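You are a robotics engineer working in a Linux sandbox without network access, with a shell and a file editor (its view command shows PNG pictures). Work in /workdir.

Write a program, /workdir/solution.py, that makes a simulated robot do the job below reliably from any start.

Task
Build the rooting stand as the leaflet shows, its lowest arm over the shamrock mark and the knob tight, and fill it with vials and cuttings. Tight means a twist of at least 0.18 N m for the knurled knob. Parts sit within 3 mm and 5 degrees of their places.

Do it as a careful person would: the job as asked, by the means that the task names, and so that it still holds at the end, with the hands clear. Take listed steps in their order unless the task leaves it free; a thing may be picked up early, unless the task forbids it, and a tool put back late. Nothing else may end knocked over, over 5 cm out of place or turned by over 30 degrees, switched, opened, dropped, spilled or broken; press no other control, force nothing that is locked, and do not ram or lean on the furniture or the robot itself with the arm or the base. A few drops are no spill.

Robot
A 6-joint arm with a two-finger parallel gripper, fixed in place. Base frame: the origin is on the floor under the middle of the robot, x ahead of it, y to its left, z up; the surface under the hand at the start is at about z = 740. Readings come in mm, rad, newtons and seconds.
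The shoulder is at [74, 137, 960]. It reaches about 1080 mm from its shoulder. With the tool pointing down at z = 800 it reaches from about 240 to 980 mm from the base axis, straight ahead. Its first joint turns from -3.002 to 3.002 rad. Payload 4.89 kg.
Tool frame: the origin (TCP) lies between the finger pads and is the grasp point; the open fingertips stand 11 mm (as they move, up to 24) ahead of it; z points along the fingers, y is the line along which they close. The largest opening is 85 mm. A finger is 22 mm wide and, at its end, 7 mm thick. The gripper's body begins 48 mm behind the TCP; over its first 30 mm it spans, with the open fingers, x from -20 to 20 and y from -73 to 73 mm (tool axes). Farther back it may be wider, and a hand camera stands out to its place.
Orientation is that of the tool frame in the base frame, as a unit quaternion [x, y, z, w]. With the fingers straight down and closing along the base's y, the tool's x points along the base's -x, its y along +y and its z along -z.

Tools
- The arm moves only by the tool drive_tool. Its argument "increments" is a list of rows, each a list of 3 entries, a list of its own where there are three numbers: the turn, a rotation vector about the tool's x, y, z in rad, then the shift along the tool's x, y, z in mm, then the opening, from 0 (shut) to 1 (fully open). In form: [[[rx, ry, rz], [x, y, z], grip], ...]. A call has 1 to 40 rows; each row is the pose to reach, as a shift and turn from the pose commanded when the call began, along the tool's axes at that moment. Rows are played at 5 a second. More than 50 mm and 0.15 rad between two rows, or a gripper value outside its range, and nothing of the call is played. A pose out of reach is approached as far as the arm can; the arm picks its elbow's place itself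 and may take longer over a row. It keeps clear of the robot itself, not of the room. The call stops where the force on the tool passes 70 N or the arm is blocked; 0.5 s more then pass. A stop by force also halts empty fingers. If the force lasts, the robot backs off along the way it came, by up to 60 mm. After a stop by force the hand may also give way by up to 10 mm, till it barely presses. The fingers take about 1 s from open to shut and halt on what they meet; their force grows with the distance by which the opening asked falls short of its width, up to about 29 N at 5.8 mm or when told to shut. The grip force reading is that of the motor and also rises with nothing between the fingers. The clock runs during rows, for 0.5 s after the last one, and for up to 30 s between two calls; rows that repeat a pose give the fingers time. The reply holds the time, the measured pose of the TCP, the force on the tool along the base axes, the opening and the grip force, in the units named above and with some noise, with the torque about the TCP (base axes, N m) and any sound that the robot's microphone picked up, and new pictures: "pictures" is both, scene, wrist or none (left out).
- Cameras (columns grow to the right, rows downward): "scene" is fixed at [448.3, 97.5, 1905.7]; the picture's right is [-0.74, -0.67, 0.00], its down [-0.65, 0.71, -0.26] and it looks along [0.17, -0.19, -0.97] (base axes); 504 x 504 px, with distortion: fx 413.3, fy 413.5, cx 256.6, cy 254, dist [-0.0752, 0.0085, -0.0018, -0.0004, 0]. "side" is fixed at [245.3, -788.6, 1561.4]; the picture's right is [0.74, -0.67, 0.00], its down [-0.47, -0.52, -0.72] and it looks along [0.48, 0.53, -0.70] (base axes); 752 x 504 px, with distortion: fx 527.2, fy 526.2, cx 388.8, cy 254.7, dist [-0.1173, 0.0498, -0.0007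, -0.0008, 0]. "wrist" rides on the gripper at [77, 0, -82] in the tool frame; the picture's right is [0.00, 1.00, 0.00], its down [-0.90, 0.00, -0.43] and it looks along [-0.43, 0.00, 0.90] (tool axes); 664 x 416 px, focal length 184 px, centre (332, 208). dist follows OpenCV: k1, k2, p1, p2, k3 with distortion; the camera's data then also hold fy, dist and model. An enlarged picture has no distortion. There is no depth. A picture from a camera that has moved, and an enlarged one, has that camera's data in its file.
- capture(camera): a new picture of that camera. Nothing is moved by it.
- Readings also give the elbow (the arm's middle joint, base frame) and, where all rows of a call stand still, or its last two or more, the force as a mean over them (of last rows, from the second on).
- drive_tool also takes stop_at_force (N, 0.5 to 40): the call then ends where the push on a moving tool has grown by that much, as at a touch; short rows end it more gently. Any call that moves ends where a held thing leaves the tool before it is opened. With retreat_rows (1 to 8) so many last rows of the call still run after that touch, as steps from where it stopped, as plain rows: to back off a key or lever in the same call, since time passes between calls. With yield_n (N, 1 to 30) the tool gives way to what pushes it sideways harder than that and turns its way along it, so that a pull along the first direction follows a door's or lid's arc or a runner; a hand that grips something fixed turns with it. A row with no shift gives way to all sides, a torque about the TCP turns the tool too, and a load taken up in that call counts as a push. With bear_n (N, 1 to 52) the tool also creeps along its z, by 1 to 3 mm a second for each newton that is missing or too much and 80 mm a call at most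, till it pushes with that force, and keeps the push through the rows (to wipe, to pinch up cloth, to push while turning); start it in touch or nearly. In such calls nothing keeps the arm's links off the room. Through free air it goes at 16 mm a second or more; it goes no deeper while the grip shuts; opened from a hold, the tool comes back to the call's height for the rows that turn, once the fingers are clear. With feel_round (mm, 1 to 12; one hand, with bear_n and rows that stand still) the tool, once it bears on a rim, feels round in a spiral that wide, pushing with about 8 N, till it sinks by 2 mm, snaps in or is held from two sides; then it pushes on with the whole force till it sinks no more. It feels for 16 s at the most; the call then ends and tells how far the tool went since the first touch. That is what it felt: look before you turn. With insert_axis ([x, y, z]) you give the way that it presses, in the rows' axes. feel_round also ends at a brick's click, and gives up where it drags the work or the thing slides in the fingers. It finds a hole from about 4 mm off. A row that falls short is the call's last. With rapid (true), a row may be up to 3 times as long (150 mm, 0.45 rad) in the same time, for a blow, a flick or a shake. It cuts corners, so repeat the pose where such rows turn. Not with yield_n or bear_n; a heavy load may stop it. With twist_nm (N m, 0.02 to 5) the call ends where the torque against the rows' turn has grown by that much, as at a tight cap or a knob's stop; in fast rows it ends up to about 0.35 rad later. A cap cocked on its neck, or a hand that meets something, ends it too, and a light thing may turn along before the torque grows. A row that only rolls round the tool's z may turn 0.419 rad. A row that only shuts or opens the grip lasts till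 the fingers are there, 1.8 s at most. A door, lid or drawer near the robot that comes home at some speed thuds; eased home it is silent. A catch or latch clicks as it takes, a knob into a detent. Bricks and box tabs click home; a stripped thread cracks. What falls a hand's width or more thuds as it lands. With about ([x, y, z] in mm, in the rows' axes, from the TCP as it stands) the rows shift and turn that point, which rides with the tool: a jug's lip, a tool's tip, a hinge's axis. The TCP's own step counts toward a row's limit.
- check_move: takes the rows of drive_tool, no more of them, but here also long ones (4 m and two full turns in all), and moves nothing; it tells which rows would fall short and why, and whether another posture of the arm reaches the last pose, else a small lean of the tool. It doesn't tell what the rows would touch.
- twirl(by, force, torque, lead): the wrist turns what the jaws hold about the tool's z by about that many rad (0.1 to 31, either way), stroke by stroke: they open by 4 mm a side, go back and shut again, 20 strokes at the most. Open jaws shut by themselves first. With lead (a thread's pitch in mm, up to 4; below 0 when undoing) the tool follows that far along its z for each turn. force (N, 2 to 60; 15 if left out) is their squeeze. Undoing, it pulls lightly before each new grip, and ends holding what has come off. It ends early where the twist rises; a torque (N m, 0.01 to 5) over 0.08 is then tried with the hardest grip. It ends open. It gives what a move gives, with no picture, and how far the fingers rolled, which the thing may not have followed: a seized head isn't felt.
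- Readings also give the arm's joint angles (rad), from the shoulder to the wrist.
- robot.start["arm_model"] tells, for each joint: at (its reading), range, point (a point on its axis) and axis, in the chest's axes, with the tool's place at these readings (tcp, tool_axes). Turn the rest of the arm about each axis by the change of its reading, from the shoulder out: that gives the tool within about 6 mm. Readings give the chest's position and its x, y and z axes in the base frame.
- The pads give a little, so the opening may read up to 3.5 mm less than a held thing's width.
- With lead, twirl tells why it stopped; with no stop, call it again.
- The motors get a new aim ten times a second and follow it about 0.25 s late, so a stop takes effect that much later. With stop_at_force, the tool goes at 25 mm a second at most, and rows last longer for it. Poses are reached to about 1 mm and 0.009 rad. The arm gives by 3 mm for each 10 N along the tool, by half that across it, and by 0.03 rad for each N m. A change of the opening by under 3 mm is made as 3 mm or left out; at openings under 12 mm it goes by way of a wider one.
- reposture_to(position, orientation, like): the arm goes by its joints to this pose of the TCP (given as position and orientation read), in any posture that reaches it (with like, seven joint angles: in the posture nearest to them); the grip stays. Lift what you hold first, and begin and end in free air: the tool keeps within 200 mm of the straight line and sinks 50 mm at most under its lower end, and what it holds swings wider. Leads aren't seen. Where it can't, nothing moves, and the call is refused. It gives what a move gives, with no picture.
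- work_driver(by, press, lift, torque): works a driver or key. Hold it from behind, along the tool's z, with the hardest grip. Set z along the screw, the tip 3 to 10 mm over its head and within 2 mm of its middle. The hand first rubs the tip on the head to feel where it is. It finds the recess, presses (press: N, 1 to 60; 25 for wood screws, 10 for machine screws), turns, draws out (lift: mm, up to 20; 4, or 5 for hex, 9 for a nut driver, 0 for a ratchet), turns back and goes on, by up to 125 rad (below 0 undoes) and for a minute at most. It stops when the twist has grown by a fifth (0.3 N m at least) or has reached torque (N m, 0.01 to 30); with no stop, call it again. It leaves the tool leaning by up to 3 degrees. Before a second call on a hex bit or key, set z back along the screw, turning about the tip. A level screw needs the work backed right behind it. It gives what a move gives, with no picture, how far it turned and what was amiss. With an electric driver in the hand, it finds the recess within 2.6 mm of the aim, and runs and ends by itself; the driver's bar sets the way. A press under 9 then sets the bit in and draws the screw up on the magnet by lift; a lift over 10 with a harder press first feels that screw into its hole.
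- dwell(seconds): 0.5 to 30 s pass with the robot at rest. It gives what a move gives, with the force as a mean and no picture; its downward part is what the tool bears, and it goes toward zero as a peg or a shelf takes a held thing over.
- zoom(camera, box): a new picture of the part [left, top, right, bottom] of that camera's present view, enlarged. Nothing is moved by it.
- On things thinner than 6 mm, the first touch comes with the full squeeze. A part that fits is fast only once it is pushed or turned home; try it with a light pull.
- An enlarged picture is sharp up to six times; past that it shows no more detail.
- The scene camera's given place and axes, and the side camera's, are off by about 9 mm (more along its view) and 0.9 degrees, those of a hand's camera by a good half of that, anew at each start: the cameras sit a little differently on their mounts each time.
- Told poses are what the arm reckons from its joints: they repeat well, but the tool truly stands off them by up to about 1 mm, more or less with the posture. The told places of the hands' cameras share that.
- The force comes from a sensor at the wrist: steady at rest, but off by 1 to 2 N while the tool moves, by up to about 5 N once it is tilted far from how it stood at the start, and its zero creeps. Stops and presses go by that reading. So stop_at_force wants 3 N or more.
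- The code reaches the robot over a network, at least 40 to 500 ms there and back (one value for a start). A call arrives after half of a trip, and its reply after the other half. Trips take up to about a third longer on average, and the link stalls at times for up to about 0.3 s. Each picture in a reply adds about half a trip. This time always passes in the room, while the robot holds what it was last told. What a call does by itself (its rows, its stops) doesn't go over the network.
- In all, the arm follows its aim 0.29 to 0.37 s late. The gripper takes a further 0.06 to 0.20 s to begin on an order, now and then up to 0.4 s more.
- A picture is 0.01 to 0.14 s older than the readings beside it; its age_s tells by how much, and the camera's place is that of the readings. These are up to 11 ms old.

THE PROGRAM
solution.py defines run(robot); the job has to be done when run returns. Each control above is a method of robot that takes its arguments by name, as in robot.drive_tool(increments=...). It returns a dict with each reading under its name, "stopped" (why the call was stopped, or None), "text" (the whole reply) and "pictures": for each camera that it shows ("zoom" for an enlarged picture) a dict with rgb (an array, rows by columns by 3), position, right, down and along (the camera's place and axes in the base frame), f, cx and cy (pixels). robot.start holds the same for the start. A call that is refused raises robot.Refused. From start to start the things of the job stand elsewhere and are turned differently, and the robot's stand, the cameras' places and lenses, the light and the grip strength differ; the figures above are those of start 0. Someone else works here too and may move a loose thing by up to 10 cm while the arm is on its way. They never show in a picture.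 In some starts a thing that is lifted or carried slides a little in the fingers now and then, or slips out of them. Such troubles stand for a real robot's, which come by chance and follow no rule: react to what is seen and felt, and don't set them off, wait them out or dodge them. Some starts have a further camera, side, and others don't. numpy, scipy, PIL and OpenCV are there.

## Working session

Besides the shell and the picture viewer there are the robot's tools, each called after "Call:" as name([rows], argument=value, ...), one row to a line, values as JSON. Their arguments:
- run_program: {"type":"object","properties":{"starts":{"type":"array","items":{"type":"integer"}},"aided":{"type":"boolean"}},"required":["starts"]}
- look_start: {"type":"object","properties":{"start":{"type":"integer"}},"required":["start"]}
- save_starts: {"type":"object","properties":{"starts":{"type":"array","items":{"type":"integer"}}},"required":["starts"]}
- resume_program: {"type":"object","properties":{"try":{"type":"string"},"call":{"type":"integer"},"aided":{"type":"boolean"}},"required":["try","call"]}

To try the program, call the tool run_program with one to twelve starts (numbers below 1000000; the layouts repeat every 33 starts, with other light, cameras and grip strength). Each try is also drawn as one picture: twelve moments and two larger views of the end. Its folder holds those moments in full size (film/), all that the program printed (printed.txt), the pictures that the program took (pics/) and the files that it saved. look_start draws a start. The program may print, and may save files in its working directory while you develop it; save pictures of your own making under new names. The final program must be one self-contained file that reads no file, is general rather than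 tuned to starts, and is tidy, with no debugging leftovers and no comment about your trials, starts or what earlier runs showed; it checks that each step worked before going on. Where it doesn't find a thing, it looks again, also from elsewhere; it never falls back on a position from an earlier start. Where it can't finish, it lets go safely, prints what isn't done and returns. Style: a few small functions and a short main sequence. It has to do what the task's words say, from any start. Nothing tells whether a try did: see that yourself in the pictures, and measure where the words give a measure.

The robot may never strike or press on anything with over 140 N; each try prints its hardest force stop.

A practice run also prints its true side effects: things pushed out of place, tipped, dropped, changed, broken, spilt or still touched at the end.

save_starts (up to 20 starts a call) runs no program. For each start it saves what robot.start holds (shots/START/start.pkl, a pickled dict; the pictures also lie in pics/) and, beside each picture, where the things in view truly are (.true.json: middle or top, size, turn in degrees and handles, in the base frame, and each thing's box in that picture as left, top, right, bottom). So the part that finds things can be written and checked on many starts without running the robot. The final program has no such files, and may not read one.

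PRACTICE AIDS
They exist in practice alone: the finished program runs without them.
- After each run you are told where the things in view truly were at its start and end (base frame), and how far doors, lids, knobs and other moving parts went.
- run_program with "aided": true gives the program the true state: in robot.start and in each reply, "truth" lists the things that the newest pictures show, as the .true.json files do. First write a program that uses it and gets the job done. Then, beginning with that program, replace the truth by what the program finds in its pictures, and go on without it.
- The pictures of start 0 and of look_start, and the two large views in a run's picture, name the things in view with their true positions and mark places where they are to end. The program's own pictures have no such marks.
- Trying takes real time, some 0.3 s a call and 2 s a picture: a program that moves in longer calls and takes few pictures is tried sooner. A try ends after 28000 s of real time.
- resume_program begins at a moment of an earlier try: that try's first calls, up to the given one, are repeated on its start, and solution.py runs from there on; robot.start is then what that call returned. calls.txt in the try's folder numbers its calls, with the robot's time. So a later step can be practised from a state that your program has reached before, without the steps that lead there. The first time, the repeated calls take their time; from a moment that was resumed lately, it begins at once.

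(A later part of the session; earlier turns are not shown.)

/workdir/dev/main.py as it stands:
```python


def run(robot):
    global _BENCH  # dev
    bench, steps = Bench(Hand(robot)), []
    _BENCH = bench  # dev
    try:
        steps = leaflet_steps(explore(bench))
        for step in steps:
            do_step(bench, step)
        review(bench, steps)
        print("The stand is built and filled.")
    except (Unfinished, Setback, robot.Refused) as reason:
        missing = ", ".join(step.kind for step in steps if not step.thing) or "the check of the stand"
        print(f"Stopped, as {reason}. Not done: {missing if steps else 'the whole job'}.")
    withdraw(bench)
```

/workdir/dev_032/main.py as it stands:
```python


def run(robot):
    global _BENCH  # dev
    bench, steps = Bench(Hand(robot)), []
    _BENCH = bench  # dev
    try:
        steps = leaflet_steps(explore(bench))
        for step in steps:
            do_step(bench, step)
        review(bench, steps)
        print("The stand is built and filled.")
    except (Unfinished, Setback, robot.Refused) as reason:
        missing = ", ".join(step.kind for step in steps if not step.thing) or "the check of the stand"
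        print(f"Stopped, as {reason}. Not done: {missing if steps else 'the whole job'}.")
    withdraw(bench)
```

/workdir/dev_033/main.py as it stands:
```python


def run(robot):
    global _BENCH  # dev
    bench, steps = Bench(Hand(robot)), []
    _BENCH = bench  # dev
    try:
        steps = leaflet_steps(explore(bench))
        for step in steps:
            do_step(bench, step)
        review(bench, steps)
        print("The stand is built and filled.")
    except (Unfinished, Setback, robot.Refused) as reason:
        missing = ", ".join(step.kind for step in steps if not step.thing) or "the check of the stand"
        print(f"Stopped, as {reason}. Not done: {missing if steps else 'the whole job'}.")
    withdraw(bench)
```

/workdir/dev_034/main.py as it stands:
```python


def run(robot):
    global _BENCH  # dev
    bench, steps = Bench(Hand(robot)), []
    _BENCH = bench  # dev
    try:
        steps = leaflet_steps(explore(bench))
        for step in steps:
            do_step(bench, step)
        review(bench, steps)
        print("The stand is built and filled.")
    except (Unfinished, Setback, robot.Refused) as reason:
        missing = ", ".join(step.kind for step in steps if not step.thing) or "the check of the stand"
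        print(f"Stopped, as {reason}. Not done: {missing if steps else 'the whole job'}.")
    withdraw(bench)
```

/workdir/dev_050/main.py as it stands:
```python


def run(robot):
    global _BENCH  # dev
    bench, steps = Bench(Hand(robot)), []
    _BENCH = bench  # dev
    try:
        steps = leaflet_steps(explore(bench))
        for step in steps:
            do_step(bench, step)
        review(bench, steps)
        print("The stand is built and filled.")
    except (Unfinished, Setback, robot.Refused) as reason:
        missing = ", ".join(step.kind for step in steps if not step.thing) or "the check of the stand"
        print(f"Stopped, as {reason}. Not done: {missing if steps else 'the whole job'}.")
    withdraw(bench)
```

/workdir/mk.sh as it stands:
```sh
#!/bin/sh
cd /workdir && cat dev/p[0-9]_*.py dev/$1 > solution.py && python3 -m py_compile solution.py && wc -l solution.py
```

Call:
run_program(starts=[20,21,22,23,24,25,26,27,28,29,30,31])

```text
start 20: the program ran to its end; ended at 1309 s after 605 calls; force stops 0; side effects: none; picture: runs/066_start20/film.png
truly, at the start (base frame, mm): marble foot middle [621.0, -125.0, 838.0], turned 7.0 degrees; foot collar middle [759.0, -225.0, 746.0], turned 136.0 degrees; long sleeve middle [597.0, 141.0, 760.0], turned -174.0 degrees; oak arm middle [390.0, 53.0, 746.0], turned -75.0 degrees; spacer ring middle [605.0, 37.0, 748.0], turned 133.0 degrees; oak arm middle [846.0, 245.0, 746.0], turned 64.0 degrees; spacer ring middle [675.0, 7.0, 748.0], turned -32.0 degrees; oak arm middle [422.0, 176.0, 746.0], turned -155.0 degrees; spacer ring middle [730.0, 152.0, 748.0], turned -17.0 degrees; oak arm middle [702.0, 326.0, 746.0], turned 150.0 degrees; top washer middle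 [607.0, 264.0, 744.0], turned -6.0 degrees; blue vial middle [484.0, 50.0, 776.0], turned -2.0 degrees; spider plantlet middle [350.0, -488.0, 753.0], turned -159.0 degrees; blue vial middle [736.0, 7.0, 776.0], turned 13.0 degrees; purple cutting middle [475.0, -385.0, 757.0], turned 31.0 degrees; blue vial middle [801.0, -533.0, 776.0], turned 152.0 degrees
truly, at the end (base frame, mm): marble foot middle [621.0, -126.0, 838.0], turned 7.0 degrees; foot collar middle [621.0, -125.0, 772.0], turned -153.0 degrees; long sleeve middle [621.0, -126.0, 798.0], turned -166.0 degrees; oak arm middle [584.0, -130.0, 908.0], turned -174.0 degrees; spacer ring middle [621.0, -126.0, 866.0], turned 113.0 degrees; oak arm middle [616.0, -88.0, 880.0], turned 97.0 degrees; spacer ring middle [621.0, -126.0, 894.0], turned -53.0 degrees; oak arm middle [626.0, -163.0, 824.0], turned -83.0 degrees; spacer ring middle [621.0, -125.0, 838.0], turned -54.0 degrees; oak arm middle [658.0, -121.0, 852.0], turned 7.0 degrees; top washer middle [622.0, -126.0, 918.0], turned -46.0 degrees; blue vial middle [631.0, -200.0, 806.0], turned 22.0 degrees; spider plantlet middle [614.0, -52.0, 914.0], turned -156.0 degrees; blue vial middle [695.0, -116.0, 834.0], turned 28.0 degrees; purple cutting middle [697.0, -115.0, 886.0], turned 10.0 degrees; blue vial middle [612.0, -51.0, 862.0], turned 103.0 degrees
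The knob is tightened with 0.27 N m.
The stand is built and filled.

start 21: the program ran to its end; ended at 1322 s after 599 calls; force stops 0; side effects: none; picture: runs/066_start21/film.png
truly, at the start (base frame, mm): marble foot middle [374.0, 636.0, 838.0], turned -142.0 degrees; foot collar middle [339.0, 419.0, 746.0], turned -51.0 degrees; long sleeve middle [500.0, 756.0, 760.0], turned 28.0 degrees; oak arm middle [62.0, 681.0, 746.0], turned 150.0 degrees; spacer ring middle [178.0, 500.0, 748.0], turned -175.0 degrees; oak arm middle [207.0, 769.0, 746.0], turned 123.0 degrees; spacer ring middle [294.0, 775.0, 748.0], turned 95.0 degrees; oak arm middle [164.0, 934.0, 746.0], turned 106.0 degrees; spacer ring middle [587.0, 656.0, 748.0], turned -126.0 degrees; oak arm middle [311.0, 944.0, 746.0], turned 130.0 degrees; top washer middle [219.0, 621.0, 744.0], turned -133.0 degrees; blue vial middle [285.0, 520.0, 776.0], turned 173.0 degrees; spider plantlet middle [716.0, 583.0, 754.0], turned 46.0 degrees; blue vial middle [687.0, 515.0, 776.0], turned -138.0 degrees; purple cutting middle [790.0, 336.0, 757.0], turned 111.0 degrees; blue vial middle [593.0, 244.0, 776.0], turned -124.0 degrees
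truly, at the end (base frame, mm): marble foot middle [374.0, 636.0, 838.0], turned -142.0 degrees; foot collar middle [374.0, 636.0, 772.0], turned -137.0 degrees; long sleeve middle [374.0, 636.0, 798.0], turned -91.0 degrees; oak arm middle [352.0, 666.0, 824.0], turned 128.0 degrees; spacer ring middle [374.0, 636.0, 838.0], turned 176.0 degrees; oak arm middle [345.0, 613.0, 852.0], turned -142.0 degrees; spacer ring middle [375.0, 636.0, 894.0], turned 82.0 degrees; oak arm middle [398.0, 607.0, 880.0], turned -52.0 degrees; spacer ring middle [375.0, 636.0, 866.0], turned -122.0 degrees; oak arm middle [405.0, 659.0, 908.0], turned 37.0 degrees; top washer middle [374.0, 637.0, 918.0], turned -138.0 degrees; blue vial middle [435.0, 681.0, 890.0], turned 160.0 degrees; spider plantlet middle [417.0, 577.0, 914.0], turned 8.0 degrees; blue vial middle [316.0, 590.0, 834.0], turned -149.0 degrees; purple cutting middle [313.0, 589.0, 886.0], turned -167.0 degrees; blue vial middle [329.0, 696.0, 806.0], turned -168.0 degrees
The knob is tightened with 0.28 N m.
The stand is built and filled.

start 22: the program ran to its end; ended at 1477 s after 677 calls; force stops 0; side effects: none; picture: runs/066_start22/film.png
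truly, at the start (base frame, mm): marble foot middle [635.0, 80.0, 838.0], turned -90.0 degrees; foot collar middle [488.0, 17.0, 746.0], turned 136.0 degrees; long sleeve middle [671.0, 305.0, 760.0], turned 23.0 degrees; oak arm middle [544.0, 301.0, 746.0], turned -156.0 degrees; spacer ring middle [475.0, 513.0, 748.0], turned 37.0 degrees; oak arm middle [357.0, 360.0, 746.0], turned -152.0 degrees; spacer ring middle [597.0, 595.0, 748.0], turned -29.0 degrees; oak arm middle [667.0, 402.0, 746.0], turned -19.0 degrees; spacer ring middle [686.0, 515.0, 748.0], turned -139.0 degrees; oak arm middle [800.0, 447.0, 746.0], turned 60.0 degrees; top washer middle [755.0, 64.0, 744.0], turned 163.0 degrees; blue vial middle [553.0, -64.0, 776.0], turned -106.0 degrees; spider plantlet middle [358.0, -23.0, 754.0], turned -31.0 degrees; blue vial middle [515.0, 107.0, 776.0], turned -121.0 degrees; purple cutting middle [722.0, 19.0, 756.0], turned -174.0 degrees; blue vial middle [739.0, -314.0, 776.0], turned 88.0 degrees
truly, at the end (base frame, mm): marble foot middle [635.0, 80.0, 838.0], turned -90.0 degrees; foot collar middle [635.0, 80.0, 772.0], turned 158.0 degrees; long sleeve middle [635.0, 80.0, 798.0], turned 44.0 degrees; oak arm middle [636.0, 118.0, 908.0], turned 89.0 degrees; spacer ring middle [635.0, 80.0, 866.0], turned 24.0 degrees; oak arm middle [597.0, 80.0, 824.0], turned -180.0 degrees; spacer ring middle [635.0, 80.0, 838.0], turned -69.0 degrees; oak arm middle [635.0, 43.0, 852.0], turned -90.0 degrees; spacer ring middle [634.0, 80.0, 894.0], turned -122.0 degrees; oak arm middle [673.0, 80.0, 880.0], turned 0.0 degrees; top washer middle [635.0, 80.0, 918.0], turned 123.0 degrees; blue vial middle [636.0, 5.0, 834.0], turned -73.0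 degrees; spider plantlet middle [711.0, 82.0, 914.0], turned -75.0 degrees; blue vial middle [710.0, 80.0, 862.0], turned -102.0 degrees; purple cutting middle [633.0, 3.0, 886.0], turned -141.0 degrees; blue vial middle [636.0, 155.0, 890.0], turned 89.0 degrees
The knob is tightened with 0.28 N m.
The stand is built and filled.

start 23: the program ran to its end; ended at 1218 s after 534 calls; force stops 0; side effects: none; picture: runs/066_start23/film.png
truly, at the start (base frame, mm): marble foot middle [377.0, 459.0, 838.0], turned 30.0 degrees; foot collar middle [464.0, 660.0, 746.0], turned 156.0 degrees; long sleeve middle [506.0, 606.0, 760.0], turned 84.0 degrees; oak arm middle [24.0, 729.0, 746.0], turned -159.0 degrees; spacer ring middle [489.0, 534.0, 748.0], turned 176.0 degrees; oak arm middle [207.0, 569.0, 746.0], turned -167.0 degrees; spacer ring middle [432.0, 721.0, 748.0], turned 38.0 degrees; oak arm middle [144.0, 782.0, 746.0], turned -34.0 degrees; spacer ring middle [622.0, 560.0, 748.0], turned -31.0 degrees; oak arm middle [332.0, 779.0, 746.0], turned -6.0 degrees; top washer middle [346.0, 659.0, 744.0], turned 8.0 degrees; blue vial middle [314.0, 235.0, 776.0], turned -45.0 degrees; spider plantlet middle [505.0, 148.0, 757.0], turned 86.0 degrees; blue vial middle [484.0, 368.0, 776.0], turned 152.0 degrees; purple cutting middle [762.0, 270.0, 757.0], turned -128.0 degrees; blue vial middle [863.0, 469.0, 776.0], turned 6.0 degrees
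truly, at the end (base frame, mm): marble foot middle [377.0, 459.0, 838.0], turned 30.0 degrees; foot collar middle [377.0, 459.0, 772.0], turned 146.0 degrees; long sleeve middle [378.0, 459.0, 798.0], turned 67.0 degrees; oak arm middle [409.0, 478.0, 852.0], turned 30.0 degrees; spacer ring middle [377.0, 460.0, 838.0], turned 170.0 degrees; oak arm middle [358.0, 491.0, 880.0], turned 120.0 degrees; spacer ring middle [377.0, 459.0, 866.0], turned 41.0 degrees; oak arm middle [345.0, 440.0, 908.0], turned -150.0 degrees; spacer ring middle [377.0, 458.0, 894.0], turned -3.0 degrees; oak arm middle [396.0, 427.0, 824.0], turned -60.0 degrees; top washer middle [378.0, 459.0, 918.0], turned -3.0 degrees; blue vial middle [313.0, 421.0, 890.0], turned -44.0 degrees; spider plantlet middle [416.0, 392.0, 858.0], turned 142.0 degrees; blue vial middle [442.0, 497.0, 834.0], turned 166.0 degrees; purple cutting middle [445.0, 496.0, 886.0], turned -41.0 degrees; blue vial middle [339.0, 523.0, 862.0], turned -52.0 degrees
The knob is tightened with 0.26 N m.
The stand is built and filled.

start 24: the program ran to its end; ended at 1081 s after 374 calls; force stops 0; side effects: none; picture: runs/066_start24/film.png
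truly, at the start (base frame, mm): marble foot middle [623.0, 248.0, 838.0], turned -79.0 degrees; foot collar middle [775.0, 321.0, 746.0], turned 125.0 degrees; long sleeve middle [450.0, 465.0, 760.0], turned 21.0 degrees; oak arm middle [463.0, 687.0, 746.0], turned -128.0 degrees; spacer ring middle [561.0, 620.0, 748.0], turned -144.0 degrees; oak arm middle [690.0, 528.0, 746.0], turned -86.0 degrees; spacer ring middle [765.0, 709.0, 748.0], turned 130.0 degrees; oak arm middle [597.0, 408.0, 746.0], turned -9.0 degrees; spacer ring middle [770.0, 527.0, 748.0], turned 163.0 degrees; oak arm middle [878.0, 564.0, 746.0], turned 116.0 degrees; top washer middle [456.0, 380.0, 744.0], turned -102.0 degrees; blue vial middle [484.0, 252.0, 776.0], turned 162.0 degrees; spider plantlet middle [485.0, -142.0, 791.0], turned -144.0 degrees; blue vial middle [434.0, 112.0, 776.0], turned 49.0 degrees; purple cutting middle [816.0, -100.0, 757.0], turned -140.0 degrees; blue vial middle [487.0, 9.0, 776.0], turned -65.0 degrees
truly, at the end (base frame, mm): marble foot middle [624.0, 248.0, 838.0], turned -79.0 degrees; foot collar middle [624.0, 248.0, 772.0], turned 77.0 degrees; long sleeve middle [623.0, 248.0, 798.0], turned 2.0 degrees; oak arm middle [660.0, 255.0, 878.0], turned 11.0 degrees; spacer ring middle [624.0, 248.0, 838.0], turned -176.0 degrees; oak arm middle [631.0, 211.0, 851.0], turned -79.0 degrees; spacer ring middle [828.0, 787.0, 748.0], turned 126.0 degrees; oak arm middle [587.0, 241.0, 824.0], turned -169.0 degrees; spacer ring middle [624.0, 248.0, 866.0], turned 175.0 degrees; oak arm middle [878.0, 564.0, 746.0], turned 116.0 degrees; top washer middle [456.0, 380.0, 744.0], turned -102.0 degrees; blue vial middle [484.0, 252.0,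 776.0], turned 162.0 degrees; spider plantlet middle [485.0, -142.0, 791.0], turned -144.0 degrees; blue vial middle [434.0, 112.0, 776.0], turned 49.0 degrees; purple cutting middle [816.0, -100.0, 757.0], turned -140.0 degrees; blue vial middle [487.0, 9.0, 776.0], turned -65.0 degrees
Stopped, as no spacer is to be seen or reached. Not done: spacer, arm, washer, knob, vial, vial, vial, vial, spider, purple, spider, purple.

start 25: the program ran to its end; ended at 1583 s after 587 calls; force stops 0; side effects: none; picture: runs/066_start25/film.png
truly, at the start (base frame, mm): marble foot middle [262.0, 448.0, 838.0], turned -2.0 degrees; foot collar middle [129.0, 530.0, 746.0], turned 112.0 degrees; long sleeve middle [196.0, 628.0, 760.0], turned -33.0 degrees; oak arm middle [-31.0, 722.0, 746.0], turned -48.0 degrees; spacer ring middle [35.0, 506.0, 748.0], turned -75.0 degrees; oak arm middle [176.0, 753.0, 746.0], turned 24.0 degrees; spacer ring middle [58.0, 844.0, 748.0], turned -99.0 degrees; oak arm middle [294.0, 692.0, 746.0], turned 17.0 degrees; spacer ring middle [389.0, 733.0, 748.0], turned -111.0 degrees; oak arm middle [277.0, 922.0, 746.0], turned 78.0 degrees; top washer middle [12.0, 923.0, 744.0], turned -72.0 degrees; blue vial middle [353.0, 263.0, 776.0], turned -88.0 degrees; spider plantlet middle [711.0, 527.0, 757.0], turned 180.0 degrees; blue vial middle [382.0, 626.0, 776.0], turned 64.0 degrees; purple cutting middle [343.0, 245.0, 757.0], turned 94.0 degrees; blue vial middle [629.0, 178.0, 776.0], turned -54.0 degrees
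truly, at the end (base frame, mm): marble foot middle [262.0, 448.0, 838.0], turned -1.0 degrees; foot collar middle [261.0, 448.0, 772.0], turned 78.0 degrees; long sleeve middle [261.0, 448.0, 798.0], turned -38.0 degrees; oak arm middle [263.0, 485.0, 880.0], turned 88.0 degrees; spacer ring middle [262.0, 448.0, 838.0], turned -62.0 degrees; oak arm middle [261.0, 410.0, 824.0], turned -91.0 degrees; spacer ring middle [261.0, 448.0, 866.0], turned -89.0 degrees; oak arm middle [299.0, 448.0, 852.0], turned 0.0 degrees; spacer ring middle [262.0, 448.0, 894.0], turned -99.0 degrees; oak arm middle [224.0, 449.0, 908.0], turned 179.0 degrees; top washer middle [262.0, 448.0, 918.0], turned -38.0 degrees; blue vial middle [186.0, 450.0, 890.0], turned -114.0 degrees; spider plantlet middle [266.0, 523.0, 914.0], turned -136.0 degrees; blue vial middle [264.0, 523.0, 862.0], turned 60.0 degrees; purple cutting middle [338.0, 445.0, 886.0], turned -71.0 degrees; blue vial middle [261.0, 373.0, 806.0], turned -175.0 degrees
The knob is tightened with 0.26 N m.
The stand is built and filled.

start 26: the program ran to its end; ended at 1480 s after 560 calls; force stops 0; side effects: none; picture: runs/066_start26/film.png
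truly, at the start (base frame, mm): marble foot middle [375.0, 578.0, 838.0], turned -129.0 degrees; foot collar middle [173.0, 777.0, 746.0], turned -34.0 degrees; long sleeve middle [77.0, 739.0, 760.0], turned -176.0 degrees; oak arm middle [-7.0, 588.0, 746.0], turned 47.0 degrees; spacer ring middle [253.0, 785.0, 748.0], turned -69.0 degrees; oak arm middle [-49.0, 667.0, 746.0], turned 14.0 degrees; spacer ring middle [-36.0, 973.0, 748.0], turned -78.0 degrees; oak arm middle [94.0, 890.0, 746.0], turned 156.0 degrees; spacer ring middle [84.0, 648.0, 748.0], turned 120.0 degrees; oak arm middle [-104.0, 820.0, 746.0], turned 19.0 degrees; top washer middle [190.0, 692.0, 744.0], turned -150.0 degrees; blue vial middle [391.0, 248.0, 776.0], turned 56.0 degrees; spider plantlet middle [494.0, 427.0, 774.0], turned 115.0 degrees; blue vial middle [336.0, 282.0, 776.0], turned 42.0 degrees; purple cutting middle [227.0, 253.0, 757.0], turned -49.0 degrees; blue vial middle [501.0, 164.0, 776.0], turned -27.0 degrees
truly, at the end (base frame, mm): marble foot middle [375.0, 578.0, 838.0], turned -128.0 degrees; foot collar middle [375.0, 578.0, 772.0], turned -92.0 degrees; long sleeve middle [375.0, 578.0, 798.0], turned 169.0 degrees; oak arm middle [346.0, 601.0, 824.0], turned 141.0 degrees; spacer ring middle [375.0, 577.0, 894.0], turned -70.0 degrees; oak arm middle [352.0, 548.0, 852.0], turned -129.0 degrees; spacer ring middle [375.0, 577.0, 838.0], turned -50.0 degrees; oak arm middle [399.0, 607.0, 908.0], turned 51.0 degrees; spacer ring middle [376.0, 578.0, 866.0], turned 84.0 degrees; oak arm middle [405.0, 554.0, 880.0], turned -39.0 degrees; top washer middle [375.0, 578.0, 918.0], turned -158.0 degrees; blue vial middle [435.0, 531.0, 862.0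], turned 24.0 degrees; spider plantlet middle [437.0, 529.0, 914.0], turned 142.0 degrees; blue vial middle [423.0, 636.0, 890.0], turned 20.0 degrees; purple cutting middle [426.0, 635.0, 942.0], turned -43.0 degrees; blue vial middle [317.0, 625.0, 806.0], turned 29.0 degrees
The knob is tightened with 0.26 N m.
The stand is built and filled.

start 27: the program ran to its end; ended at 1350 s after 602 calls; force stops 0; side effects: none; picture: runs/066_start27/film.png
truly, at the start (base frame, mm): marble foot middle [593.0, -100.0, 838.0], turned 117.0 degrees; foot collar middle [798.0, -168.0, 746.0], turned -106.0 degrees; long sleeve middle [733.0, -144.0, 760.0], turned -127.0 degrees; oak arm middle [378.0, 214.0, 746.0], turned 125.0 degrees; spacer ring middle [772.0, 146.0, 748.0], turned -64.0 degrees; oak arm middle [603.0, 144.0, 746.0], turned 6.0 degrees; spacer ring middle [747.0, 89.0, 748.0], turned -141.0 degrees; oak arm middle [974.0, 261.0, 746.0], turned 105.0 degrees; spacer ring middle [629.0, 256.0, 748.0], turned -49.0 degrees; oak arm middle [832.0, 308.0, 746.0], turned 97.0 degrees; top washer middle [581.0, 44.0, 744.0], turned 159.0 degrees; blue vial middle [747.0, -55.0, 776.0], turned -171.0 degrees; spider plantlet middle [766.0, -215.0, 754.0], turned -52.0 degrees; blue vial middle [815.0, -588.0, 776.0], turned -161.0 degrees; purple cutting middle [829.0, -429.0, 756.0], turned -118.0 degrees; blue vial middle [480.0, -283.0, 776.0], turned 150.0 degrees
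truly, at the end (base frame, mm): marble foot middle [593.0, -100.0, 838.0], turned 116.0 degrees; foot collar middle [593.0, -100.0, 772.0], turned -106.0 degrees; long sleeve middle [594.0, -100.0, 798.0], turned -124.0 degrees; oak arm middle [577.0, -66.0, 852.0], turned 116.0 degrees; spacer ring middle [593.0, -99.0, 866.0], turned -93.0 degrees; oak arm middle [627.0, -83.0, 824.0], turned 26.0 degrees; spacer ring middle [593.0, -100.0, 894.0], turned -158.0 degrees; oak arm middle [610.0, -133.0, 908.0], turned -64.0 degrees; spacer ring middle [593.0, -100.0, 838.0], turned -63.0 degrees; oak arm middle [560.0, -116.0, 880.0], turned -154.0 degrees; top washer middle [594.0, -100.0, 918.0], turned 133.0 degrees; blue vial middle [561.0, -32.0, 834.0], turned -102.0 degrees; spider plantlet middle [661.0, -69.0, 858.0], turned 140.0 degrees; blue vial middle [626.0, -168.0, 890.0], turned -161.0 degrees; purple cutting middle [563.0, -34.0, 886.0], turned -32.0 degrees; blue vial middle [661.0, -66.0, 806.0], turned 63.0 degrees
The knob is tightened with 0.33 N m.
The stand is built and filled.

start 28: the program ran to its end; ended at 1202 s after 550 calls; force stops 0; side effects: none; picture: runs/066_start28/film.png
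truly, at the start (base frame, mm): marble foot middle [385.0, 507.0, 838.0], turned -44.0 degrees; foot collar middle [555.0, 495.0, 746.0], turned 56.0 degrees; long sleeve middle [184.0, 655.0, 760.0], turned 171.0 degrees; oak arm middle [-33.0, 668.0, 746.0], turned 90.0 degrees; spacer ring middle [342.0, 765.0, 748.0], turned 70.0 degrees; oak arm middle [75.0, 531.0, 746.0], turned -64.0 degrees; spacer ring middle [440.0, 881.0, 748.0], turned -137.0 degrees; oak arm middle [122.0, 622.0, 746.0], turned 141.0 degrees; spacer ring middle [316.0, 835.0, 748.0], turned 39.0 degrees; oak arm middle [181.0, 902.0, 746.0], turned -173.0 degrees; top washer middle [332.0, 697.0, 744.0], turned 63.0 degrees; blue vial middle [263.0, 549.0, 776.0], turned -154.0 degrees; spider plantlet middle [350.0, 393.0, 759.0], turned 117.0 degrees; blue vial middle [458.0, 350.0, 776.0], turned 11.0 degrees; purple cutting middle [561.0, 127.0, 757.0], turned 136.0 degrees; blue vial middle [491.0, 572.0, 776.0], turned -61.0 degrees
truly, at the end (base frame, mm): marble foot middle [386.0, 507.0, 838.0], turned -44.0 degrees; foot collar middle [386.0, 507.0, 772.0], turned 126.0 degrees; long sleeve middle [386.0, 507.0, 798.0], turned 146.0 degrees; oak arm middle [413.0, 481.0, 852.0], turned -43.0 degrees; spacer ring middle [385.0, 506.0, 866.0], turned 52.0 degrees; oak arm middle [360.0, 479.0, 824.0], turned -134.0 degrees; spacer ring middle [386.0, 507.0, 894.0], turned -138.0 degrees; oak arm middle [411.0, 534.0, 880.0], turned 46.0 degrees; spacer ring middle [386.0, 507.0, 838.0], turned 28.0 degrees; oak arm middle [359.0, 533.0, 908.0], turned 136.0 degrees; top washer middle [386.0, 507.0, 918.0], turned 46.0 degrees; blue vial middle [332.0, 559.0, 890.0],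 turned -153.0 degrees; spider plantlet middle [439.0, 559.0, 914.0], turned 167.0 degrees; blue vial middle [334.0, 452.0, 806.0], turned 40.0 degrees; purple cutting middle [441.0, 453.0, 886.0], turned -65.0 degrees; blue vial middle [441.0, 456.0, 834.0], turned -61.0 degrees
The knob is tightened with 0.30 N m.
The stand is built and filled.

start 29: the program ran to its end; ended at 1640 s after 691 calls; force stops 0; side effects: none; picture: runs/066_start29/film.png
truly, at the start (base frame, mm): marble foot middle [344.0, 461.0, 838.0], turned 130.0 degrees; foot collar middle [310.0, 663.0, 746.0], turned -100.0 degrees; long sleeve middle [39.0, 722.0, 760.0], turned 178.0 degrees; oak arm middle [79.0, 945.0, 746.0], turned 71.0 degrees; spacer ring middle [113.0, 431.0, 748.0], turned -75.0 degrees; oak arm middle [-87.0, 696.0, 746.0], turned 88.0 degrees; spacer ring middle [303.0, 845.0, 748.0], turned 171.0 degrees; oak arm middle [211.0, 849.0, 746.0], turned -37.0 degrees; spacer ring middle [18.0, 668.0, 748.0], turned -65.0 degrees; oak arm middle [164.0, 703.0, 746.0], turned -89.0 degrees; top washer middle [117.0, 631.0, 744.0], turned 50.0 degrees; blue vial middle [667.0, 231.0, 776.0], turned -50.0 degrees; spider plantlet middle [672.0, 436.0, 756.0], turned -45.0 degrees; blue vial middle [464.0, 538.0, 776.0], turned 34.0 degrees; purple cutting middle [553.0, 164.0, 757.0], turned 82.0 degrees; blue vial middle [799.0, 430.0, 776.0], turned -17.0 degrees
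truly, at the end (base frame, mm): marble foot middle [344.0, 460.0, 838.0], turned 129.0 degrees; foot collar middle [344.0, 461.0, 772.0], turned -122.0 degrees; long sleeve middle [345.0, 460.0, 798.0], turned 161.0 degrees; oak arm middle [368.0, 431.0, 908.0], turned -51.0 degrees; spacer ring middle [344.0, 460.0, 838.0], turned -99.0 degrees; oak arm middle [373.0, 484.0, 824.0], turned 39.0 degrees; spacer ring middle [344.0, 461.0, 894.0], turned 155.0 degrees; oak arm middle [315.0, 436.0, 880.0], turned -140.0 degrees; spacer ring middle [344.0, 460.0, 866.0], turned -102.0 degrees; oak arm middle [321.0, 490.0, 852.0], turned 129.0 degrees; top washer middle [344.0, 460.0, 918.0], turned 45.0 degrees; blue vial middle [297.0, 518.0, 834.0], turned -68.0 degrees; spider plantlet middle [666.0, 432.0, 756.0], turned -46.0 degrees; blue vial middle [287.0, 412.0, 862.0], turned 62.0 degrees; purple cutting middle [294.0, 516.0, 886.0], turned -169.0 degrees; blue vial middle [403.0, 507.0, 806.0], turned -171.0 degrees
The knob is tightened with 0.30 N m.
Stopped, as no spider is to be seen or reached. Not done: spider, purple.

start 30: the program ran to its end; ended at 1442 s after 665 calls; force stops 0; side effects: none; picture: runs/066_start30/film.png
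truly, at the start (base frame, mm): marble foot middle [606.0, 92.0, 838.0], turned -109.0 degrees; foot collar middle [705.0, 311.0, 746.0], turned -98.0 degrees; long sleeve middle [861.0, 167.0, 760.0], turned 147.0 degrees; oak arm middle [588.0, 264.0, 746.0], turned -3.0 degrees; spacer ring middle [719.0, 554.0, 748.0], turned -131.0 degrees; oak arm middle [714.0, 419.0, 746.0], turned -29.0 degrees; spacer ring middle [842.0, 267.0, 748.0], turned -16.0 degrees; oak arm middle [858.0, 389.0, 746.0], turned -76.0 degrees; spacer ring middle [753.0, 109.0, 748.0], turned -75.0 degrees; oak arm middle [967.0, 406.0, 746.0], turned 94.0 degrees; top washer middle [747.0, -61.0, 744.0], turned 39.0 degrees; blue vial middle [548.0, -175.0, 776.0], turned 172.0 degrees; spider plantlet middle [665.0, -96.0, 759.0], turned -1.0 degrees; blue vial middle [1081.0, -211.0, 776.0], turned -34.0 degrees; purple cutting middle [564.0, -266.0, 757.0], turned 75.0 degrees; blue vial middle [739.0, 51.0, 776.0], turned 134.0 degrees
truly, at the end (base frame, mm): marble foot middle [607.0, 91.0, 838.0], turned -110.0 degrees; foot collar middle [607.0, 91.0, 772.0], turned -98.0 degrees; long sleeve middle [607.0, 92.0, 798.0], turned 141.0 degrees; oak arm middle [594.0, 56.0, 852.0], turned -110.0 degrees; spacer ring middle [607.0, 91.0, 838.0], turned -174.0 degrees; oak arm middle [571.0, 104.0, 824.0], turned 160.0 degrees; spacer ring middle [607.0, 91.0, 866.0], turned -13.0 degrees; oak arm middle [642.0, 78.0, 880.0], turned -20.0 degrees; spacer ring middle [607.0, 91.0, 894.0], turned -85.0 degrees; oak arm middle [620.0, 126.0, 908.0], turned 70.0 degrees; top washer middle [607.0, 91.0, 918.0], turned 71.0 degrees; blue vial middle [581.0, 21.0, 834.0], turned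 110.0 degrees; spider plantlet middle [537.0, 115.0, 858.0], turned 109.0 degrees; blue vial middle [632.0, 161.0, 890.0], turned 83.0 degrees; purple cutting middle [580.0, 18.0, 886.0], turned -120.0 degrees; blue vial middle [678.0, 65.0, 862.0], turned 118.0 degrees
The knob is tightened with 0.28 N m.
The stand is built and filled.

start 31: the program ran to its end; ended at 1715 s after 690 calls; force stops 0; side effects: none; picture: runs/066_start31/film.png
truly, at the start (base frame, mm): marble foot middle [543.0, 545.0, 838.0], turned -124.0 degrees; foot collar middle [341.0, 712.0, 746.0], turned 34.0 degrees; long sleeve middle [379.0, 777.0, 760.0], turned 16.0 degrees; oak arm middle [224.0, 644.0, 746.0], turned -14.0 degrees; spacer ring middle [286.0, 382.0, 748.0], turned 78.0 degrees; oak arm middle [133.0, 507.0, 746.0], turned -60.0 degrees; spacer ring middle [68.0, 596.0, 748.0], turned -89.0 degrees; oak arm middle [184.0, 837.0, 746.0], turned -160.0 degrees; spacer ring middle [299.0, 795.0, 748.0], turned -30.0 degrees; oak arm middle [423.0, 901.0, 746.0], turned -8.0 degrees; top washer middle [417.0, 632.0, 744.0], turned -169.0 degrees; blue vial middle [586.0, 381.0, 776.0], turned -109.0 degrees; spider plantlet middle [893.0, 398.0, 753.0], turned -48.0 degrees; blue vial middle [376.0, 466.0, 776.0], turned 60.0 degrees; purple cutting middle [692.0, 148.0, 757.0], turned -100.0 degrees; blue vial middle [699.0, 97.0, 776.0], turned -109.0 degrees
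truly, at the end (base frame, mm): marble foot middle [543.0, 545.0, 838.0], turned -125.0 degrees; foot collar middle [542.0, 545.0, 772.0], turned -98.0 degrees; long sleeve middle [543.0, 544.0, 798.0], turned 92.0 degrees; oak arm middle [522.0, 514.0, 852.0], turned -125.0 degrees; spacer ring middle [543.0, 544.0, 894.0], turned 76.0 degrees; oak arm middle [512.0, 566.0, 824.0], turned 145.0 degrees; spacer ring middle [543.0, 545.0, 866.0], turned -162.0 degrees; oak arm middle [574.0, 524.0, 880.0], turned -35.0 degrees; spacer ring middle [543.0, 544.0, 838.0], turned -55.0 degrees; oak arm middle [564.0, 575.0, 908.0], turned 54.0 degrees; top washer middle [543.0, 545.0, 918.0], turned -104.0 degrees; blue vial middle [500.0, 483.0, 834.0], turned -147.0 degrees; spider plantlet middle [602.0, 502.0, 914.0], turned 16.0 degrees; blue vial middle [586.0, 607.0, 890.0], turned 54.0 degrees; purple cutting middle [500.0, 480.0, 886.0], turned -78.0 degrees; blue vial middle [481.0, 587.0, 806.0], turned -124.0 degrees
The knob is tightened with 0.28 N m.
The stand is built and filled.
```

View /workdir/runs/066_start24/film.png

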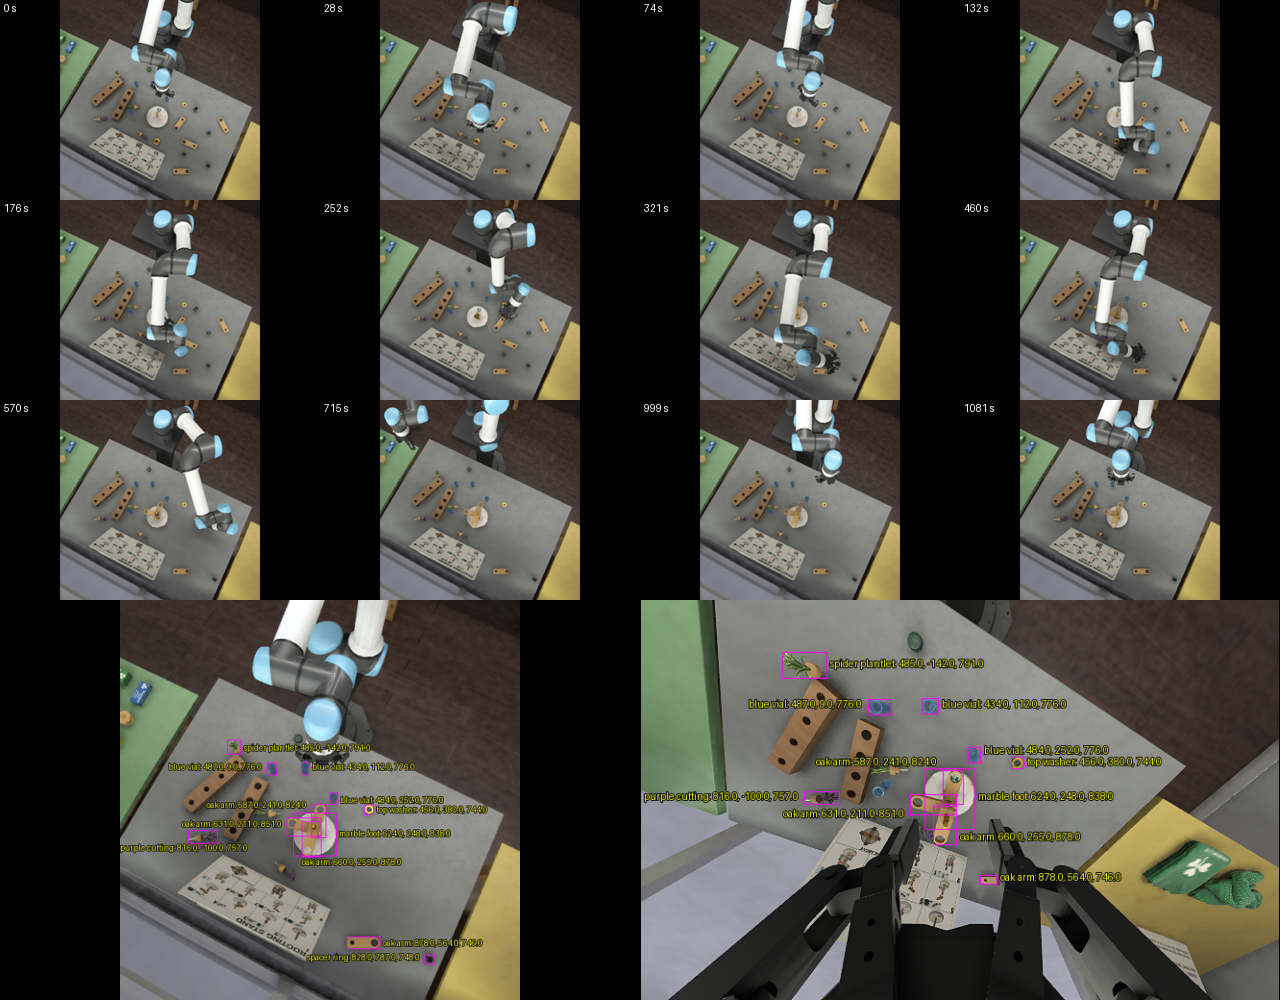

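View /workdir/runs/066_start29/film.png

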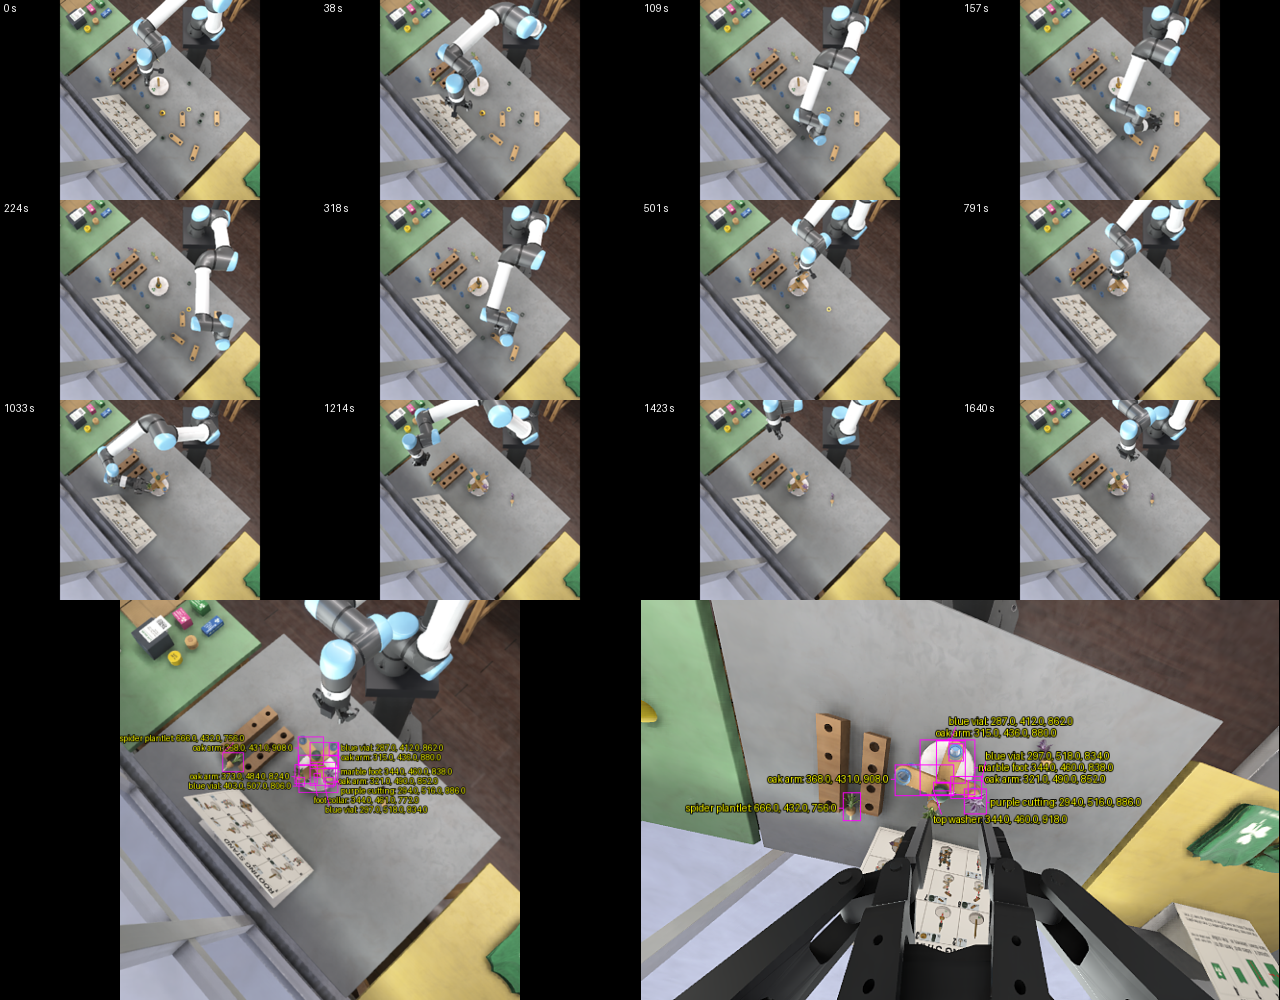

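```bash
cd /workdir; ./mk.sh main.py; head -20 solution.py | tail -3; ls runs/066_start24 runs/066_start24/film; ls runs/066_start24/pics | wc -l; tail -5 runs/066_start24/calls.txt | cut -c1-200
```

```text
1780 solution.py
    trace('view', n)
"""Builds the rooting stand as its leaflet shows and fills it with vials and cuttings.

runs/066_start24:
calls.txt
film
film.png
pics
printed.txt
solution.py

runs/066_start24/film:
00_0s.png
01_28s.png
02_74s.png
03_132s.png
04_176s.png
05_252s.png
06_321s.png
07_460s.png
08_570s.png
09_715s.png
10_999s.png
11_1081s.png
296
370 1041.5 s drive_tool
371 1041.9 s zoom
372 1045.3 s drive_tool
373 1045.8 s zoom
374 1080.9 s drive_tool
```

Call:
run_program(starts=[24,29])

```text
start 24: the program ran to its end; ended at 1677 s after 608 calls; force stops 0; side effects: none; picture: runs/067_start24/film.png
truly, at the start (base frame, mm): marble foot middle [623.0, 248.0, 838.0], turned -79.0 degrees; foot collar middle [775.0, 321.0, 746.0], turned 125.0 degrees; long sleeve middle [450.0, 465.0, 760.0], turned 21.0 degrees; oak arm middle [463.0, 687.0, 746.0], turned -128.0 degrees; spacer ring middle [561.0, 620.0, 748.0], turned -144.0 degrees; oak arm middle [690.0, 528.0, 746.0], turned -86.0 degrees; spacer ring middle [765.0, 709.0, 748.0], turned 130.0 degrees; oak arm middle [597.0, 408.0, 746.0], turned -9.0 degrees; spacer ring middle [770.0, 527.0, 748.0], turned 163.0 degrees; oak arm middle [878.0, 564.0, 746.0], turned 116.0 degrees; top washer middle [456.0, 380.0, 744.0], turned -102.0 degrees; blue vial middle [484.0, 252.0, 776.0], turned 162.0 degrees; spider plantlet middle [485.0, -142.0, 791.0], turned -144.0 degrees; blue vial middle [434.0, 112.0, 776.0], turned 49.0 degrees; purple cutting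 middle [816.0, -100.0, 757.0], turned -140.0 degrees; blue vial middle [487.0, 9.0, 776.0], turned -65.0 degrees
truly, at the end (base frame, mm): marble foot middle [624.0, 247.0, 838.0], turned -78.0 degrees; foot collar middle [623.0, 248.0, 772.0], turned 79.0 degrees; long sleeve middle [624.0, 247.0, 798.0], turned -3.0 degrees; oak arm middle [661.0, 254.0, 880.0], turned 11.0 degrees; spacer ring middle [624.0, 248.0, 866.0], turned -136.0 degrees; oak arm middle [632.0, 211.0, 852.0], turned -78.0 degrees; spacer ring middle [624.0, 247.0, 894.0], turned 96.0 degrees; oak arm middle [587.0, 240.0, 824.0], turned -168.0 degrees; spacer ring middle [624.0, 247.0, 838.0], turned 178.0 degrees; oak arm middle [617.0, 284.0, 908.0], turned 101.0 degrees; top washer middle [623.0, 248.0, 918.0], turned -106.0 degrees; blue vial middle [698.0, 262.0, 862.0], turned -164.0 degrees; spider plantlet middle [699.0, 264.0, 914.0], turned -79.0 degrees; blue vial middle [610.0, 322.0, 890.0], turned 40.0 degrees; purple cutting middle [640.0, 172.0, 886.0], turned -101.0 degrees; blue vial middle [551.0, 232.0, 806.0], turned -128.0 degrees
The knob is tightened with 0.26 N m.
The stand is built and filled.

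start 29: the program ran to its end; ended at 1636 s after 676 calls; force stops 0; side effects: none; picture: runs/067_start29/film.png
truly, at the start (base frame, mm): marble foot middle [344.0, 461.0, 838.0], turned 130.0 degrees; foot collar middle [310.0, 663.0, 746.0], turned -100.0 degrees; long sleeve middle [39.0, 722.0, 760.0], turned 178.0 degrees; oak arm middle [79.0, 945.0, 746.0], turned 71.0 degrees; spacer ring middle [113.0, 431.0, 748.0], turned -75.0 degrees; oak arm middle [-87.0, 696.0, 746.0], turned 88.0 degrees; spacer ring middle [303.0, 845.0, 748.0], turned 171.0 degrees; oak arm middle [211.0, 849.0, 746.0], turned -37.0 degrees; spacer ring middle [18.0, 668.0, 748.0], turned -65.0 degrees; oak arm middle [164.0, 703.0, 746.0], turned -89.0 degrees; top washer middle [117.0, 631.0, 744.0], turned 50.0 degrees; blue vial middle [667.0, 231.0, 776.0], turned -50.0 degrees; spider plantlet middle [672.0, 436.0, 756.0], turned -45.0 degrees; blue vial middle [464.0, 538.0, 776.0], turned 34.0 degrees; purple cutting middle [553.0, 164.0, 757.0], turned 82.0 degrees; blue vial middle [799.0, 430.0, 776.0], turned -17.0 degrees
truly, at the end (base frame, mm): marble foot middle [344.0, 461.0, 838.0], turned 130.0 degrees; foot collar middle [343.0, 462.0, 772.0], turned -125.0 degrees; long sleeve middle [344.0, 461.0, 798.0], turned -160.0 degrees; oak arm middle [368.0, 432.0, 908.0], turned -50.0 degrees; spacer ring middle [344.0, 460.0, 838.0], turned -87.0 degrees; oak arm middle [320.0, 490.0, 852.0], turned 130.0 degrees; spacer ring middle [345.0, 461.0, 894.0], turned 166.0 degrees; oak arm middle [372.0, 485.0, 824.0], turned 40.0 degrees; spacer ring middle [344.0, 461.0, 866.0], turned -63.0 degrees; oak arm middle [315.0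, 437.0, 880.0], turned -140.0 degrees; top washer middle [345.0, 461.0, 918.0], turned 20.0 degrees; blue vial middle [297.0, 519.0, 834.0], turned -51.0 degrees; spider plantlet middle [667.0, 432.0, 756.0], turned -46.0 degrees; blue vial middle [287.0, 413.0, 862.0], turned 52.0 degrees; purple cutting middle [294.0, 519.0, 886.0], turned 180.0 degrees; blue vial middle [401.0, 510.0, 806.0], turned -36.0 degrees
1 sleeve things are not where they were
The knob is tightened with 0.27 N m.
17 spider none is to be seen or reached
17 spider none is to be seen or reached
17 spider none is to be seen or reached
17 spider none is to be seen or reached
17 spider none is to be seen or reached
Stopped, as no spider is to be seen or reached. Not done: spider, purple.
```

```bash
cd /workdir; grep -v "view \|  play" runs/067_start24/trace.txt | grep -n "choice spacer\|put down\|SETBACK\|choice.*cost [1-9][0-9]" | cut -c1-200; echo; grep -v "view \|  play\|route" runs/067_start29/trace.txt | sed -n '/STEP 15 /,$p' | grep -v "homing\|load\|stand \|host" | cut -c1-330 | head -30
```

```text
34: 277 choice spacer [770.0, 528.0, 748.0] cost 1.03 grip 0.88 place 0.10 tilt 45 at [-10.0, 0.0, 28.0]
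53: 352 choice spacer [561.0, 620.0, 748.0] cost 1.01 grip 0.88 place 0.07 tilt 45 at [-10.0, 0.0, 28.0]
62: 393 choice arm [463.0, 688.0, 746.0] cost 13.05 grip 0.72 place inf tilt 9 at [-2.0, 0.0, 26.0]
66: 407 put down arm [631.07, 523.49, 739.83] 0.28
69: 432 choice arm [598.0, 505.0, 746.0] cost 12.75 grip 0.54 place inf tilt 18 at [-4.0, 0.0, 27.0]
73: 447 put down arm [606.11, 474.69, 739.83] 0.20
85: 515 choice spacer [764.0, 710.0, 748.0] cost 1.07 grip 0.88 place 0.04 tilt 45 at [-10.0, 0.0, 28.0]
114: 683 choice knob [335.0, 31.0, 752.0] cost 13.72 grip 1.69 place inf tilt 36 at [-8.0, 0.0, 32.0]
118: 700 put down knob [478.51, 414.69, 739.83] 0.00

1359 STEP 15 spider 0
1360 choice spider [379.0, 219.0, 755.0] cost 1.61 grip 0.88 place 0.17 tilt 81 at [-14.0, 0.0, 17.0]
1373 pinch 27.50 [28.00 0.20] 25.20 0.20
1420 slid [-0.03, 0.26, 1.37] [0.4, -0.2, 1.0]
1427 seated spider 1 0.80 [0.39, -0.04, -0.07] [-0.18, 0.09, -0.15]
1427 STEP 16 purple 0
1427 choice purple [554.0, 164.0, 755.0] cost 1.63 grip 1.07 place 0.36 tilt -63 at [13.0, 0.0, 23.0]
1441 pinch 27.50 [27.30 0.10] 24.80 1.10
1475 slid [0.03, 0.09, 1.31] [0.6, -0.5, 0.4]
1482 seated purple 1 0.89 [0.63, -0.02, -0.14] [0.03, 0.16, -0.14]
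1482 STEP 17 spider 0
1486 choice purple [702.0, 346.0, 780.0] cost 1.14 grip 0.95 place 0.00 tilt 99 at [-16.0, 0.0, 9.0]
1503 pinch 27.50 [27.60 0.10] 24.80 1.20
1526 put down purple [146.64, 628.45, 753.48] 0.06
1562 map [[foot [345.0, 461.0, 838.0] 0.70] [collar [344.0, 461.0, 772.0] 0.00] [sleeve [345.0, 461.0, 798.0] 0.00] [spacer [345.0, 461.0, 838.0] 0.00] [arm [321.0, 490.0, 852.0] 0.93] [spacer [345.0, 461.0, 866.0] 0.00] [arm [316.0, 437.0, 880.0] 0.95] [spacer [345.0, 461.0, 894.0] 0.00] [arm [369.0, 433.0, 908.0] 0.81] [washer
1562 STEP 17 spider 1
1600 map [[low rack [541.0, 385.0, 756.0] 0.88] [tall rack [615.0, 311.0, 762.0] 0.86] [spider [670.0, 431.0, 756.0] 0.92]]
1600 STEP 17 spider 2
1664 map [[foot [345.0, 461.0, 838.0] 0.70] [collar [344.0, 461.0, 772.0] 0.00] [sleeve [345.0, 461.0, 798.0] 0.00] [arm [373.0, 486.0, 824.0] 0.93] [spacer [345.0, 461.0, 838.0] 0.00] [arm [321.0, 490.0, 852.0] 0.93] [spacer [345.0, 461.0, 866.0] 0.00] [arm [316.0, 437.0, 880.0] 0.95] [spacer [345.0, 461.0, 894.0] 0.00] [arm [3
1664 SETBACK none is to be seen or reached
1664 STEP 17 spider 3
1743 map [[foot [345.0, 461.0, 838.0] 0.70] [collar [344.0, 461.0, 772.0] 0.00] [sleeve [345.0, 461.0, 798.0] 0.00] [arm [373.0, 486.0, 824.0] 0.93] [spacer [345.0, 461.0, 838.0] 0.00] [arm [321.0, 490.0, 852.0] 0.93] [spacer [345.0, 461.0, 866.0] 0.00] [arm [316.0, 437.0, 880.0] 0.95] [spacer [345.0, 461.0, 894.0] 0.00] [arm [3
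1743 SETBACK none is to be seen or reached
1743 STEP 17 spider 4
1789 map [[low rack [541.0, 385.0, 756.0] 0.93] [tall rack [615.0, 311.0, 762.0] 0.90] [spider [668.0, 429.0, 756.0] 0.92]]
1789 STEP 17 spider 5
1850 map [[foot [345.0, 461.0, 838.0] 0.70] [collar [344.0, 461.0, 772.0] 0.00] [sleeve [345.0, 461.0, 798.0] 0.00] [arm [373.0, 486.0, 824.0] 0.93] [spacer [345.0, 461.0, 838.0] 0.00] [arm [321.0, 490.0, 852.0] 0.93] [spacer [345.0, 461.0, 866.0] 0.00] [arm [316.0, 437.0, 880.0] 0.95] [spacer [345.0, 461.0, 894.0] 0.00] [arm [3
1850 SETBACK none is to be seen or reached
1850 STEP 17 spider 6
1924 map [[foot [345.0, 461.0, 838.0] 0.70] [collar [344.0, 461.0, 772.0] 0.00] [sleeve [345.0, 461.0, 798.0] 0.00] [arm [373.0, 486.0, 824.0] 0.93] [spacer [345.0, 461.0, 838.0] 0.00] [arm [321.0, 490.0, 852.0] 0.93] [spacer [345.0, 461.0, 866.0] 0.00] [arm [316.0, 437.0, 880.0] 0.95] [spacer [345.0, 461.0, 894.0] 0.00] [arm [3
```

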